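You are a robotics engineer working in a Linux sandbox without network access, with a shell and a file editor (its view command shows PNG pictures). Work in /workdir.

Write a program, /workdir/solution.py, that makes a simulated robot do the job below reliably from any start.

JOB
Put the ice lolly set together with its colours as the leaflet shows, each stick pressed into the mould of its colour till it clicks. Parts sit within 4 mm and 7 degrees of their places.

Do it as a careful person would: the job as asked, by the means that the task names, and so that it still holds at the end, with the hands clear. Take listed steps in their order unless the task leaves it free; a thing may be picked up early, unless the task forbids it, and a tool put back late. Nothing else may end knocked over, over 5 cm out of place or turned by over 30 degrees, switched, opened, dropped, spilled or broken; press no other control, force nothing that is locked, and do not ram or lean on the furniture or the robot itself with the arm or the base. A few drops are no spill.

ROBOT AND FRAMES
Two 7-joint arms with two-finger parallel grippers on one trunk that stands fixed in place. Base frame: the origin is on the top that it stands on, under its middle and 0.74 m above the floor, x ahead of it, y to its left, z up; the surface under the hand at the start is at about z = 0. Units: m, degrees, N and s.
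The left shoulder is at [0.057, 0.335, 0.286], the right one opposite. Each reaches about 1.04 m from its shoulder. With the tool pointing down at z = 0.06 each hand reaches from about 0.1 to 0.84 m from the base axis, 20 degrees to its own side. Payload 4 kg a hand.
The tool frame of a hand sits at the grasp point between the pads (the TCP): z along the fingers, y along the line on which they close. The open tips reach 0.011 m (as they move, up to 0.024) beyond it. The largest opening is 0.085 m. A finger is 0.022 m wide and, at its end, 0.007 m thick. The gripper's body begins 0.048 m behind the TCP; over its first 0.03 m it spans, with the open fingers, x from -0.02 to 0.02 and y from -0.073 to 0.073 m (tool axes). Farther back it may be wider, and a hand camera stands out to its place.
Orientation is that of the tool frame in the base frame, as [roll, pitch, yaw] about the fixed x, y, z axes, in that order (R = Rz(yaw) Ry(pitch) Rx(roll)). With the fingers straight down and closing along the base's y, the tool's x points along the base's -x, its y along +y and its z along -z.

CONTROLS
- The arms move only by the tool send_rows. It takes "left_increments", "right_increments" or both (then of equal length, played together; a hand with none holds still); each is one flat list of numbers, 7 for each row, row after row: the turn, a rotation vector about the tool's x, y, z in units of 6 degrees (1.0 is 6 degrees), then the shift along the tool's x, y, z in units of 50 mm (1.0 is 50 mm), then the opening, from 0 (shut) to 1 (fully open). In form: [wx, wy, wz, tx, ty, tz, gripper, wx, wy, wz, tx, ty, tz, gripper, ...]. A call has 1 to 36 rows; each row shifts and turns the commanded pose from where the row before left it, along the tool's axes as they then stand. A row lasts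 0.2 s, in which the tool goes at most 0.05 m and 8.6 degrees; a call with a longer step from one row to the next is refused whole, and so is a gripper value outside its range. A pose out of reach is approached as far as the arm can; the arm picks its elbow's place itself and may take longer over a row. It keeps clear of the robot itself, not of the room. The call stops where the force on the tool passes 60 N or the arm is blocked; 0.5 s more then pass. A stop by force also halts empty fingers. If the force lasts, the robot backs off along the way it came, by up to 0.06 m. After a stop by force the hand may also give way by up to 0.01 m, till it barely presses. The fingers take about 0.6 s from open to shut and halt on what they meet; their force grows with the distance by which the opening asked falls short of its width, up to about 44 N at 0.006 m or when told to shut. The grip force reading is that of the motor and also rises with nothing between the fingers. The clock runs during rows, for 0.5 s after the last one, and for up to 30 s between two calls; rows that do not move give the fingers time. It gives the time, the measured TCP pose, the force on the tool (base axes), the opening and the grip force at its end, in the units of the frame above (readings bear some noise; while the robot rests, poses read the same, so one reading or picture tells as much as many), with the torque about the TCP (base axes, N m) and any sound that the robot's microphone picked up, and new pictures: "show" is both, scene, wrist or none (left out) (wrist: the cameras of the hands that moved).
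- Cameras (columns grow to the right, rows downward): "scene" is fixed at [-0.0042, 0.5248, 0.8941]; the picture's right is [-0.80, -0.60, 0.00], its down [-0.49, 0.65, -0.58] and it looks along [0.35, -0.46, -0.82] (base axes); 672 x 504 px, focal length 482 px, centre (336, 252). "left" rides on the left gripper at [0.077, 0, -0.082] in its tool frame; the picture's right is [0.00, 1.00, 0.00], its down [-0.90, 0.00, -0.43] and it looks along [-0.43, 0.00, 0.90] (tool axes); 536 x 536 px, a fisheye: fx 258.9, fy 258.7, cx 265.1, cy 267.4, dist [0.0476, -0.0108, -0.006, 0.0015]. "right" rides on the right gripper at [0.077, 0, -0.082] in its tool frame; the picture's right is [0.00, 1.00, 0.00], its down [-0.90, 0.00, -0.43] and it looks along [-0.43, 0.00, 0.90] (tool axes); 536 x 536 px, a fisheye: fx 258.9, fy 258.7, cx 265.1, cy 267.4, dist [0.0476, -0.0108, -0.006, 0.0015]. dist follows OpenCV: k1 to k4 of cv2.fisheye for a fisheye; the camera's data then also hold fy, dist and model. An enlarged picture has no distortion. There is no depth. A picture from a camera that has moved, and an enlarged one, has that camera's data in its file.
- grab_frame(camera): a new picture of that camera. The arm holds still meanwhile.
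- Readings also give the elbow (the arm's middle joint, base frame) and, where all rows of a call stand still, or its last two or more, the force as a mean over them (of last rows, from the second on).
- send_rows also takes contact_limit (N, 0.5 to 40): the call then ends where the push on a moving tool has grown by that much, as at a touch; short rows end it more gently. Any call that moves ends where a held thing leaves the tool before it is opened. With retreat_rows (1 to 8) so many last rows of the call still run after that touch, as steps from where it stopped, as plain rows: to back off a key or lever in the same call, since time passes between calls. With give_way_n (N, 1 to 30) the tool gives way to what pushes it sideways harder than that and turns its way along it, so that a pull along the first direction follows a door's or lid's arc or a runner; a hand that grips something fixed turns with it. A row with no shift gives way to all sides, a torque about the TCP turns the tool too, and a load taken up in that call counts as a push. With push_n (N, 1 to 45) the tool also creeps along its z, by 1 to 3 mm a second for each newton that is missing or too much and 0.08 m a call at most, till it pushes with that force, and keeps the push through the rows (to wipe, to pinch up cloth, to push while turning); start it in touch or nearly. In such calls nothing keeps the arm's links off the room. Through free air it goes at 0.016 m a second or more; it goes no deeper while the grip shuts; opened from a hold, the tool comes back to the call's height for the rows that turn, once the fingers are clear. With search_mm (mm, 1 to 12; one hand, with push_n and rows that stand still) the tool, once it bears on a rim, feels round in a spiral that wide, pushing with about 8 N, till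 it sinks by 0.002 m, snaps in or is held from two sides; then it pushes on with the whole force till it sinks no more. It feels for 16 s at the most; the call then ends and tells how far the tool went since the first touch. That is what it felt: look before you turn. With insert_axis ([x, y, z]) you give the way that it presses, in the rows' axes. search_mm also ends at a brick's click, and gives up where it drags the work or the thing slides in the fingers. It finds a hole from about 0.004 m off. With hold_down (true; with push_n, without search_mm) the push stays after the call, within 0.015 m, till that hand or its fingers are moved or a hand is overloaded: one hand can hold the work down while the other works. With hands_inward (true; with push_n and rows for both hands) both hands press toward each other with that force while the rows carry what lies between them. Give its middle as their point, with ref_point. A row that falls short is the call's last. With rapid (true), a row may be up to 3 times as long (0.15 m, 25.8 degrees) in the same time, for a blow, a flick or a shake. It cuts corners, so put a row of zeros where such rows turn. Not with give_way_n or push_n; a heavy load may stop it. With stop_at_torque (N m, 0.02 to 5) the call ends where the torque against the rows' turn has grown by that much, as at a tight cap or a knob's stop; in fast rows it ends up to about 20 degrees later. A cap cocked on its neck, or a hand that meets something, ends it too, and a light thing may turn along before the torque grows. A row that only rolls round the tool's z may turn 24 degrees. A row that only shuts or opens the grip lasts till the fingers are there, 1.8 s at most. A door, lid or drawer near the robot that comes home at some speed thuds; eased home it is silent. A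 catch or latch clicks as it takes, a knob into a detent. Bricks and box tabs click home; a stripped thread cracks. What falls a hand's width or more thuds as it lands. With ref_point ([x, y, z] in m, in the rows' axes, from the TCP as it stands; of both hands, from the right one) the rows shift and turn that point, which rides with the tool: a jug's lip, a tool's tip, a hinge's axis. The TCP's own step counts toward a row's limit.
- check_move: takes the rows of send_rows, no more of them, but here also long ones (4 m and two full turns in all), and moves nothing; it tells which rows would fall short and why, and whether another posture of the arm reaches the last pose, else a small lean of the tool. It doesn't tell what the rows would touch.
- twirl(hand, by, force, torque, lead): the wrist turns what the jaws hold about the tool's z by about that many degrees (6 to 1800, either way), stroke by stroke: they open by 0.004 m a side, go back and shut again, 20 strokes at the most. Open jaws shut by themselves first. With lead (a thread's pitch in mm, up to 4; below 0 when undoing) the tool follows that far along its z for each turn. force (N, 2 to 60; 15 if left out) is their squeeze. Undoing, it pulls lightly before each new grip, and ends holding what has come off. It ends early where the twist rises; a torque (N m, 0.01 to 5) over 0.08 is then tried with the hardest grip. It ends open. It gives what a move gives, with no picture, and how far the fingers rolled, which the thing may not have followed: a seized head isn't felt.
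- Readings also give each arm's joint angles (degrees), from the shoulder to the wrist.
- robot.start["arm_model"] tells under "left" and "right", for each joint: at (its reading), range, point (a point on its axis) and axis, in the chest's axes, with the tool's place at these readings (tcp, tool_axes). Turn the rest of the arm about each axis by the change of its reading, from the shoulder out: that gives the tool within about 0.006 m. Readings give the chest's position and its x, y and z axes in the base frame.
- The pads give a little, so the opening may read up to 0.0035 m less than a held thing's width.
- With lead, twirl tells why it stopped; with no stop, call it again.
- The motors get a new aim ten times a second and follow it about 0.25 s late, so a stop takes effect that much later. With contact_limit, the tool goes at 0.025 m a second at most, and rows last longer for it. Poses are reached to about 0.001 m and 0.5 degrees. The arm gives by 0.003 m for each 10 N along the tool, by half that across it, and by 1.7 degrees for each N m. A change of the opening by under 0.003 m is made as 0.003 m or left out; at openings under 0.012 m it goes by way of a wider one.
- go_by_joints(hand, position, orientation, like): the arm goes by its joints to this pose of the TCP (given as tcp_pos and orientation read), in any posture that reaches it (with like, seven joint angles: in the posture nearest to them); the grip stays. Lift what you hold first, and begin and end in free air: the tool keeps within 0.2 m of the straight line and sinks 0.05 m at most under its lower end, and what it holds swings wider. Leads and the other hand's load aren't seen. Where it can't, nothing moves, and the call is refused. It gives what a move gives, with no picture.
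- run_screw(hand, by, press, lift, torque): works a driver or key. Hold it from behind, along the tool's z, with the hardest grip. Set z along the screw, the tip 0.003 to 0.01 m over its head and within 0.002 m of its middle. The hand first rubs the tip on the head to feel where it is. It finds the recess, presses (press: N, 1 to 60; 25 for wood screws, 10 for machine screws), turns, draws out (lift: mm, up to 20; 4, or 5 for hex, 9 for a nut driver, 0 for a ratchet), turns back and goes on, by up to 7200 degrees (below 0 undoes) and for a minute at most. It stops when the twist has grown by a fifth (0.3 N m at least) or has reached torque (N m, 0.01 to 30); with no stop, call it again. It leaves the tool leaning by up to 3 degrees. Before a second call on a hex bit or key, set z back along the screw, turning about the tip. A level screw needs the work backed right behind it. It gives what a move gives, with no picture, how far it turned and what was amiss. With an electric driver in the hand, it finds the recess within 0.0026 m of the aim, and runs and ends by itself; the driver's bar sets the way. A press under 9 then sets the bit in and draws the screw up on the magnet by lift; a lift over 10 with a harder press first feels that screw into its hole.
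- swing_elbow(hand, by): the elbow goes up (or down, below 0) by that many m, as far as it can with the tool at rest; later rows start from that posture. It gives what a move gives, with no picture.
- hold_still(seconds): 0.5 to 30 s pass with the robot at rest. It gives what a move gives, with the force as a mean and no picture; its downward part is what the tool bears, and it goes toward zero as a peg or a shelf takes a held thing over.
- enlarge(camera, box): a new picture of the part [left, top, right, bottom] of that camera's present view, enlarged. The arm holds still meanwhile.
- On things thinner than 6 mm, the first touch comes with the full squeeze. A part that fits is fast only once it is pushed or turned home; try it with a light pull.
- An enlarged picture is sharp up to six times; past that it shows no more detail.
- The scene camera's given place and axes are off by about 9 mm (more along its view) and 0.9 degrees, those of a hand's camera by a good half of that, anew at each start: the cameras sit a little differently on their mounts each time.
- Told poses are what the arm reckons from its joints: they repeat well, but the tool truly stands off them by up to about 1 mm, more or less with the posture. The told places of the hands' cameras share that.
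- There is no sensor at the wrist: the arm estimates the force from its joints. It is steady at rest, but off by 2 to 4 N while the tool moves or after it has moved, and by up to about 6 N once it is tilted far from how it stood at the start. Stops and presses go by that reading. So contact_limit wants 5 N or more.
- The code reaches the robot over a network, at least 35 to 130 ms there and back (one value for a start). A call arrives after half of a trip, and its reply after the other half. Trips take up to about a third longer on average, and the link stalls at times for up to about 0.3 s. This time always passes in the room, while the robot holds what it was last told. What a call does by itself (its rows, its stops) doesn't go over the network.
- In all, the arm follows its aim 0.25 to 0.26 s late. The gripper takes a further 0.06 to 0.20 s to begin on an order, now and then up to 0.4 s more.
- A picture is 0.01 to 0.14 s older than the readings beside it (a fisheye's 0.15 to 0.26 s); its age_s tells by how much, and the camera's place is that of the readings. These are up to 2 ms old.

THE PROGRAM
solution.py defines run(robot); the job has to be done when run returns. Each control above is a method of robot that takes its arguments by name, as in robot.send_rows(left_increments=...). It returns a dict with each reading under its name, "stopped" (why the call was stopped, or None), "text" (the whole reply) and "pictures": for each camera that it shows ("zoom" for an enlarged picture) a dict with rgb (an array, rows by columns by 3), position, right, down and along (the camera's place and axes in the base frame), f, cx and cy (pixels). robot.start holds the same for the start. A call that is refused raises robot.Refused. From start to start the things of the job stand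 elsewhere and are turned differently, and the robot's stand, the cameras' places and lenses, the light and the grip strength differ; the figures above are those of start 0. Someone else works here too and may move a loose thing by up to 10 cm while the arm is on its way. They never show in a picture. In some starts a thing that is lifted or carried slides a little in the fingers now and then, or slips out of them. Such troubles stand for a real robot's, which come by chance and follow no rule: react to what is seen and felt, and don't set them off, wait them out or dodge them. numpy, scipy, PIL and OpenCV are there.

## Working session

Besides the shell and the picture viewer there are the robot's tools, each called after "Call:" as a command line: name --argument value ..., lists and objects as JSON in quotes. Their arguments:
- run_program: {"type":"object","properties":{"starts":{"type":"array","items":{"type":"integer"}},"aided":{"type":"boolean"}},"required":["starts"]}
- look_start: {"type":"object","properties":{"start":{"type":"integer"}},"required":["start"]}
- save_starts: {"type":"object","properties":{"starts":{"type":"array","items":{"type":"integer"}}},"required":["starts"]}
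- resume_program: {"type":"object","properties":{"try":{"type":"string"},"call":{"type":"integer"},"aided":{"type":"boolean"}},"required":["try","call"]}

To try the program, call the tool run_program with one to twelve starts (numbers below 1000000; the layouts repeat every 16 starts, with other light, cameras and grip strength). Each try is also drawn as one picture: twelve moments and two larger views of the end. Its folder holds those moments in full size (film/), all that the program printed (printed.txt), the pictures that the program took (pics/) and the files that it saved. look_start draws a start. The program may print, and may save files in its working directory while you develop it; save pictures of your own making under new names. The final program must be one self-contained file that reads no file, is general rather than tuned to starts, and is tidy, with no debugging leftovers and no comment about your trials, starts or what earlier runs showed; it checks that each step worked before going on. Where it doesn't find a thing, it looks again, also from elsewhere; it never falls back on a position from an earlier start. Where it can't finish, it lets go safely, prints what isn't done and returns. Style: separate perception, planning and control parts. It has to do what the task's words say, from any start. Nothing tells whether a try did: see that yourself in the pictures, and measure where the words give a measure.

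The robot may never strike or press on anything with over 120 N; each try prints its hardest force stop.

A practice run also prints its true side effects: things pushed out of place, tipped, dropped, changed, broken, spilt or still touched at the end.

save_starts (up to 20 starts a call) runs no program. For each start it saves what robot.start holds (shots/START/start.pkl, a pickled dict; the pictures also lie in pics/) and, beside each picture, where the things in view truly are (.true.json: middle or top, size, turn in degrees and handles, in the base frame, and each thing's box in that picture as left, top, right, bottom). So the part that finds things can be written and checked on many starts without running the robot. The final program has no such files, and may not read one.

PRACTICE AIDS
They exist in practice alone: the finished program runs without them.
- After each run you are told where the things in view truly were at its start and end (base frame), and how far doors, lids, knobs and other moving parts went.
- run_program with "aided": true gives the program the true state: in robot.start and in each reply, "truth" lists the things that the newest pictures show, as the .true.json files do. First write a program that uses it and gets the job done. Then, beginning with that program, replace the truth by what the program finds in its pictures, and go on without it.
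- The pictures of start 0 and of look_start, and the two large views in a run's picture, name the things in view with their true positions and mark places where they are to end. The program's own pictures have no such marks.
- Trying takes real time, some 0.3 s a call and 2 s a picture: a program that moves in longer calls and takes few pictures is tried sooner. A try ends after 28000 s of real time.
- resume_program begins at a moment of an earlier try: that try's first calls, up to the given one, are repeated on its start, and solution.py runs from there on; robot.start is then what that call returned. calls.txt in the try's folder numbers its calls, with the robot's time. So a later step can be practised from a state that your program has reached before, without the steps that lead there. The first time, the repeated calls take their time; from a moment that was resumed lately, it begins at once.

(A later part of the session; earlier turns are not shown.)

View /tmp/ends.png

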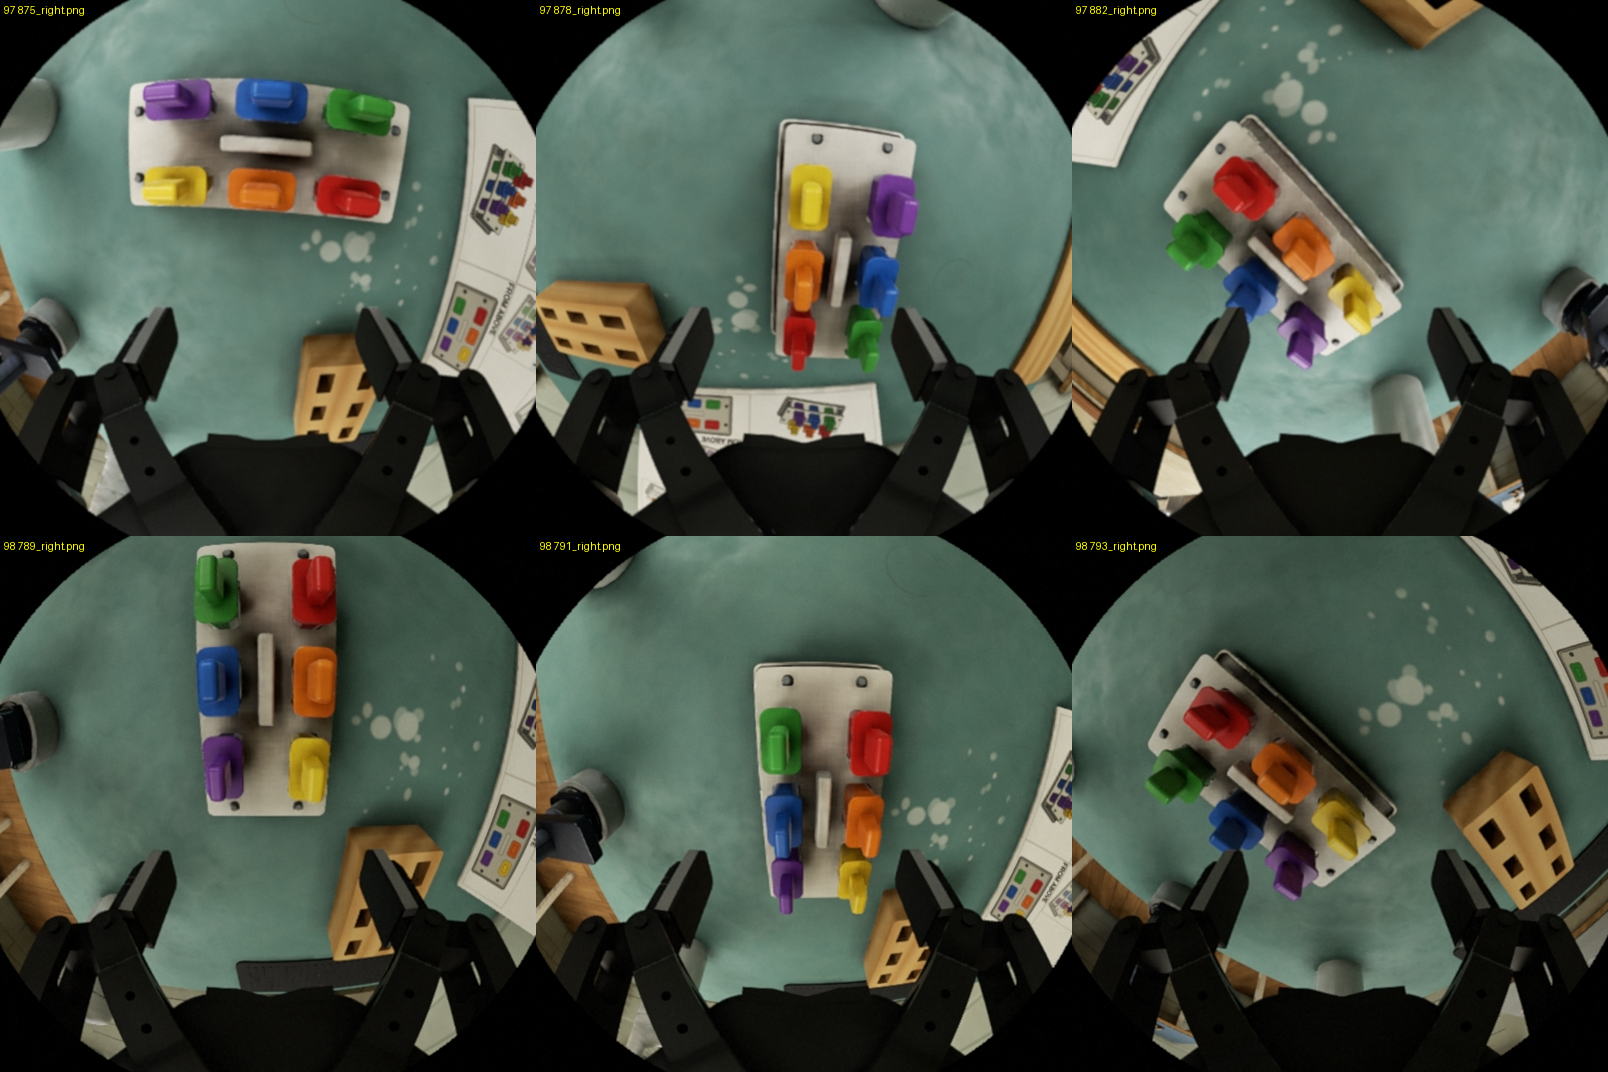

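View /tmp/firstlast.png

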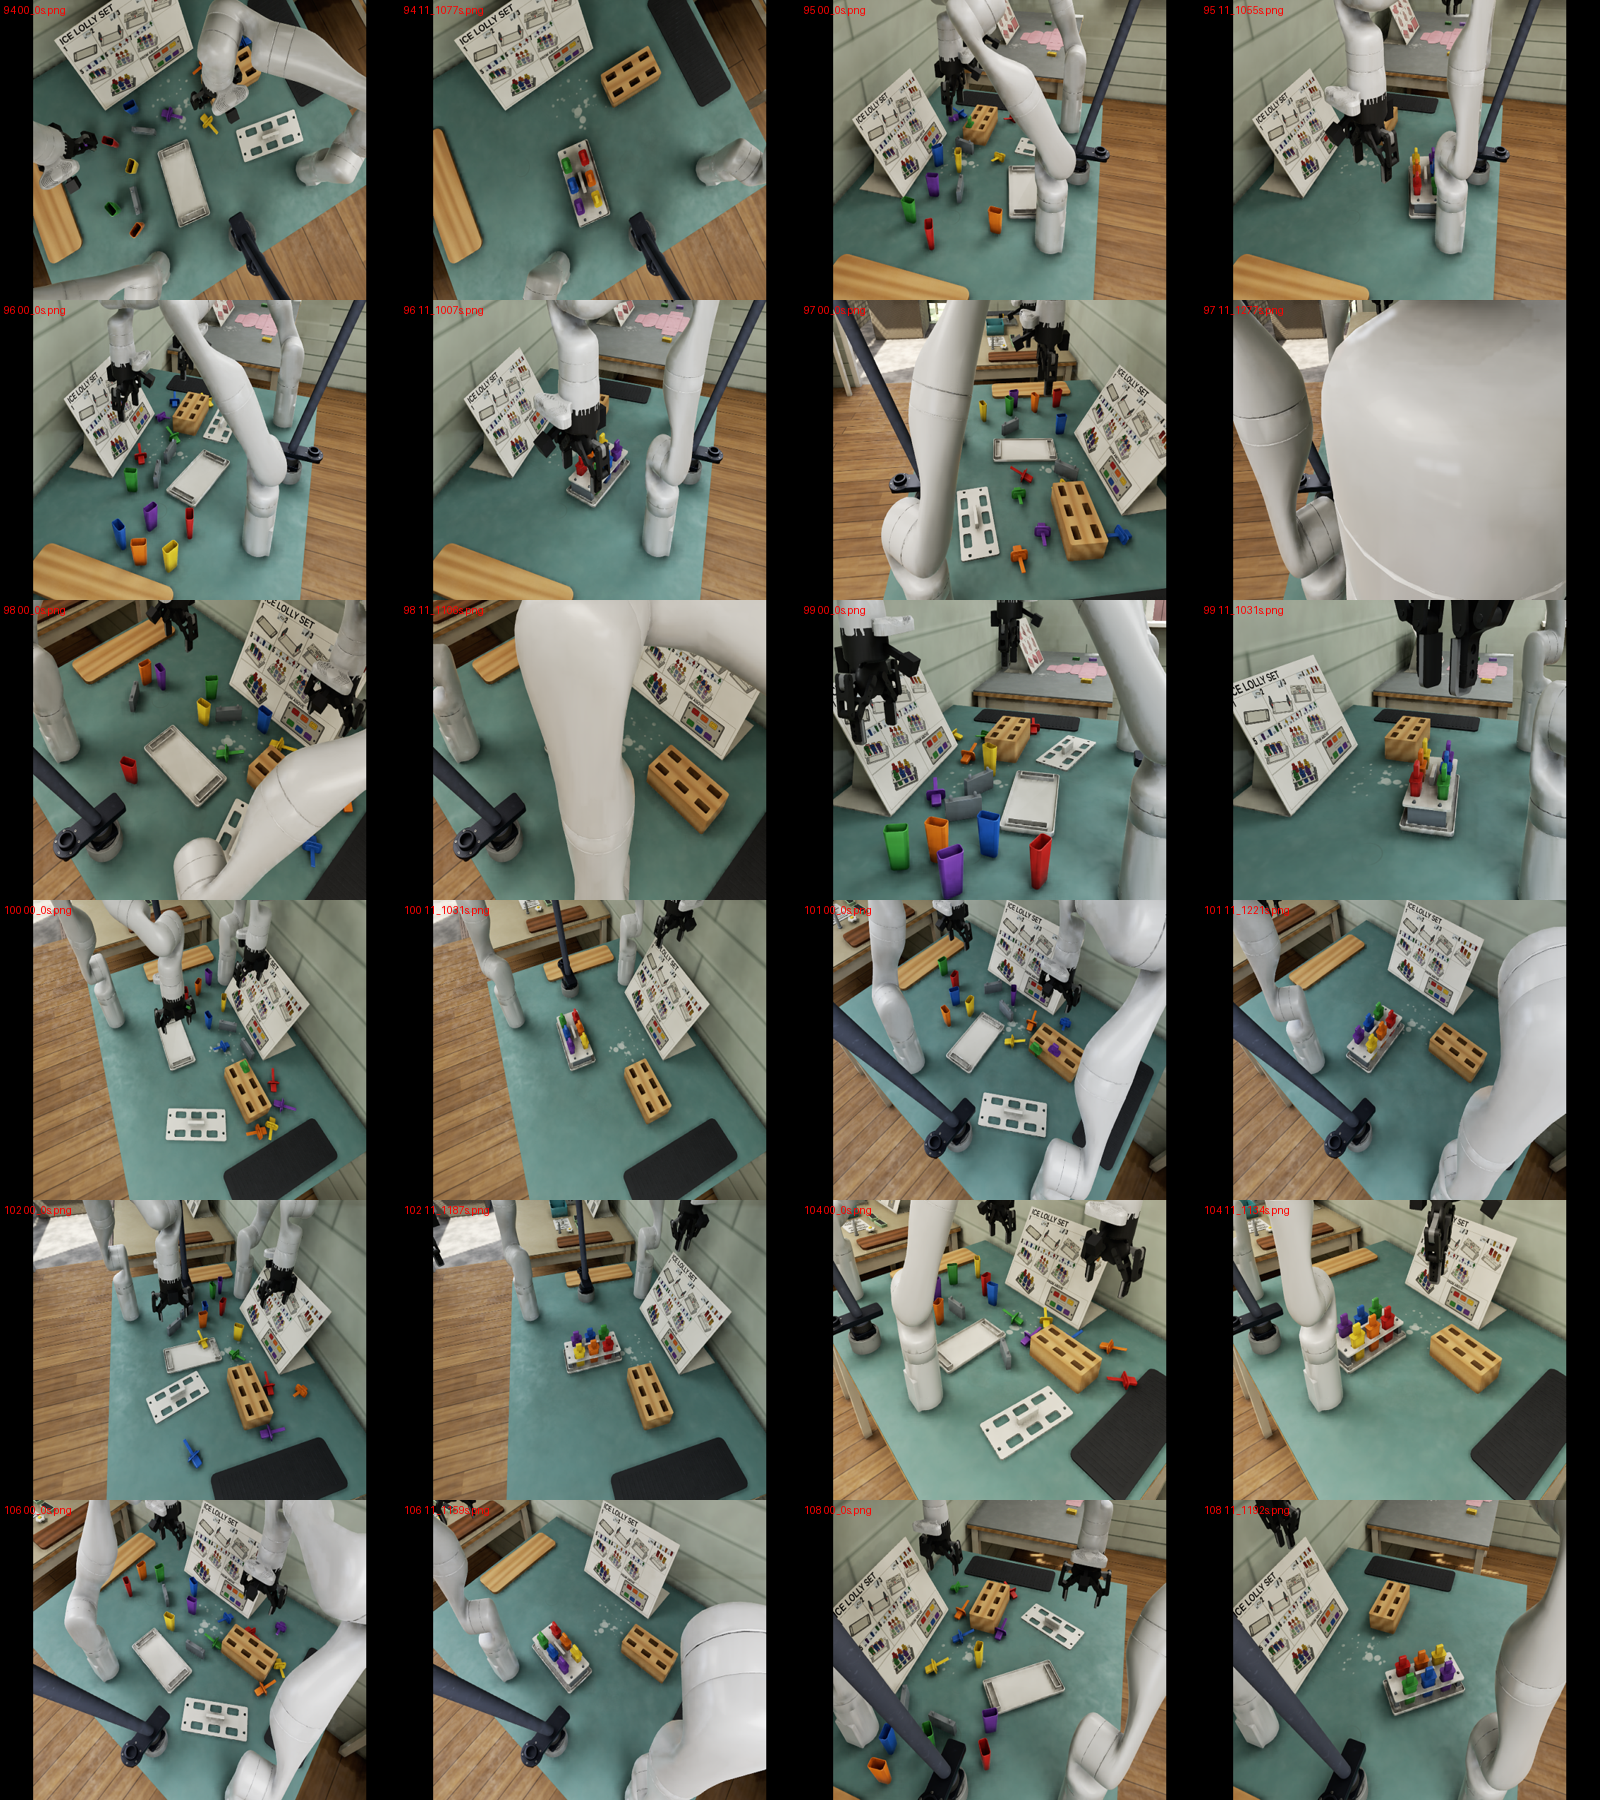

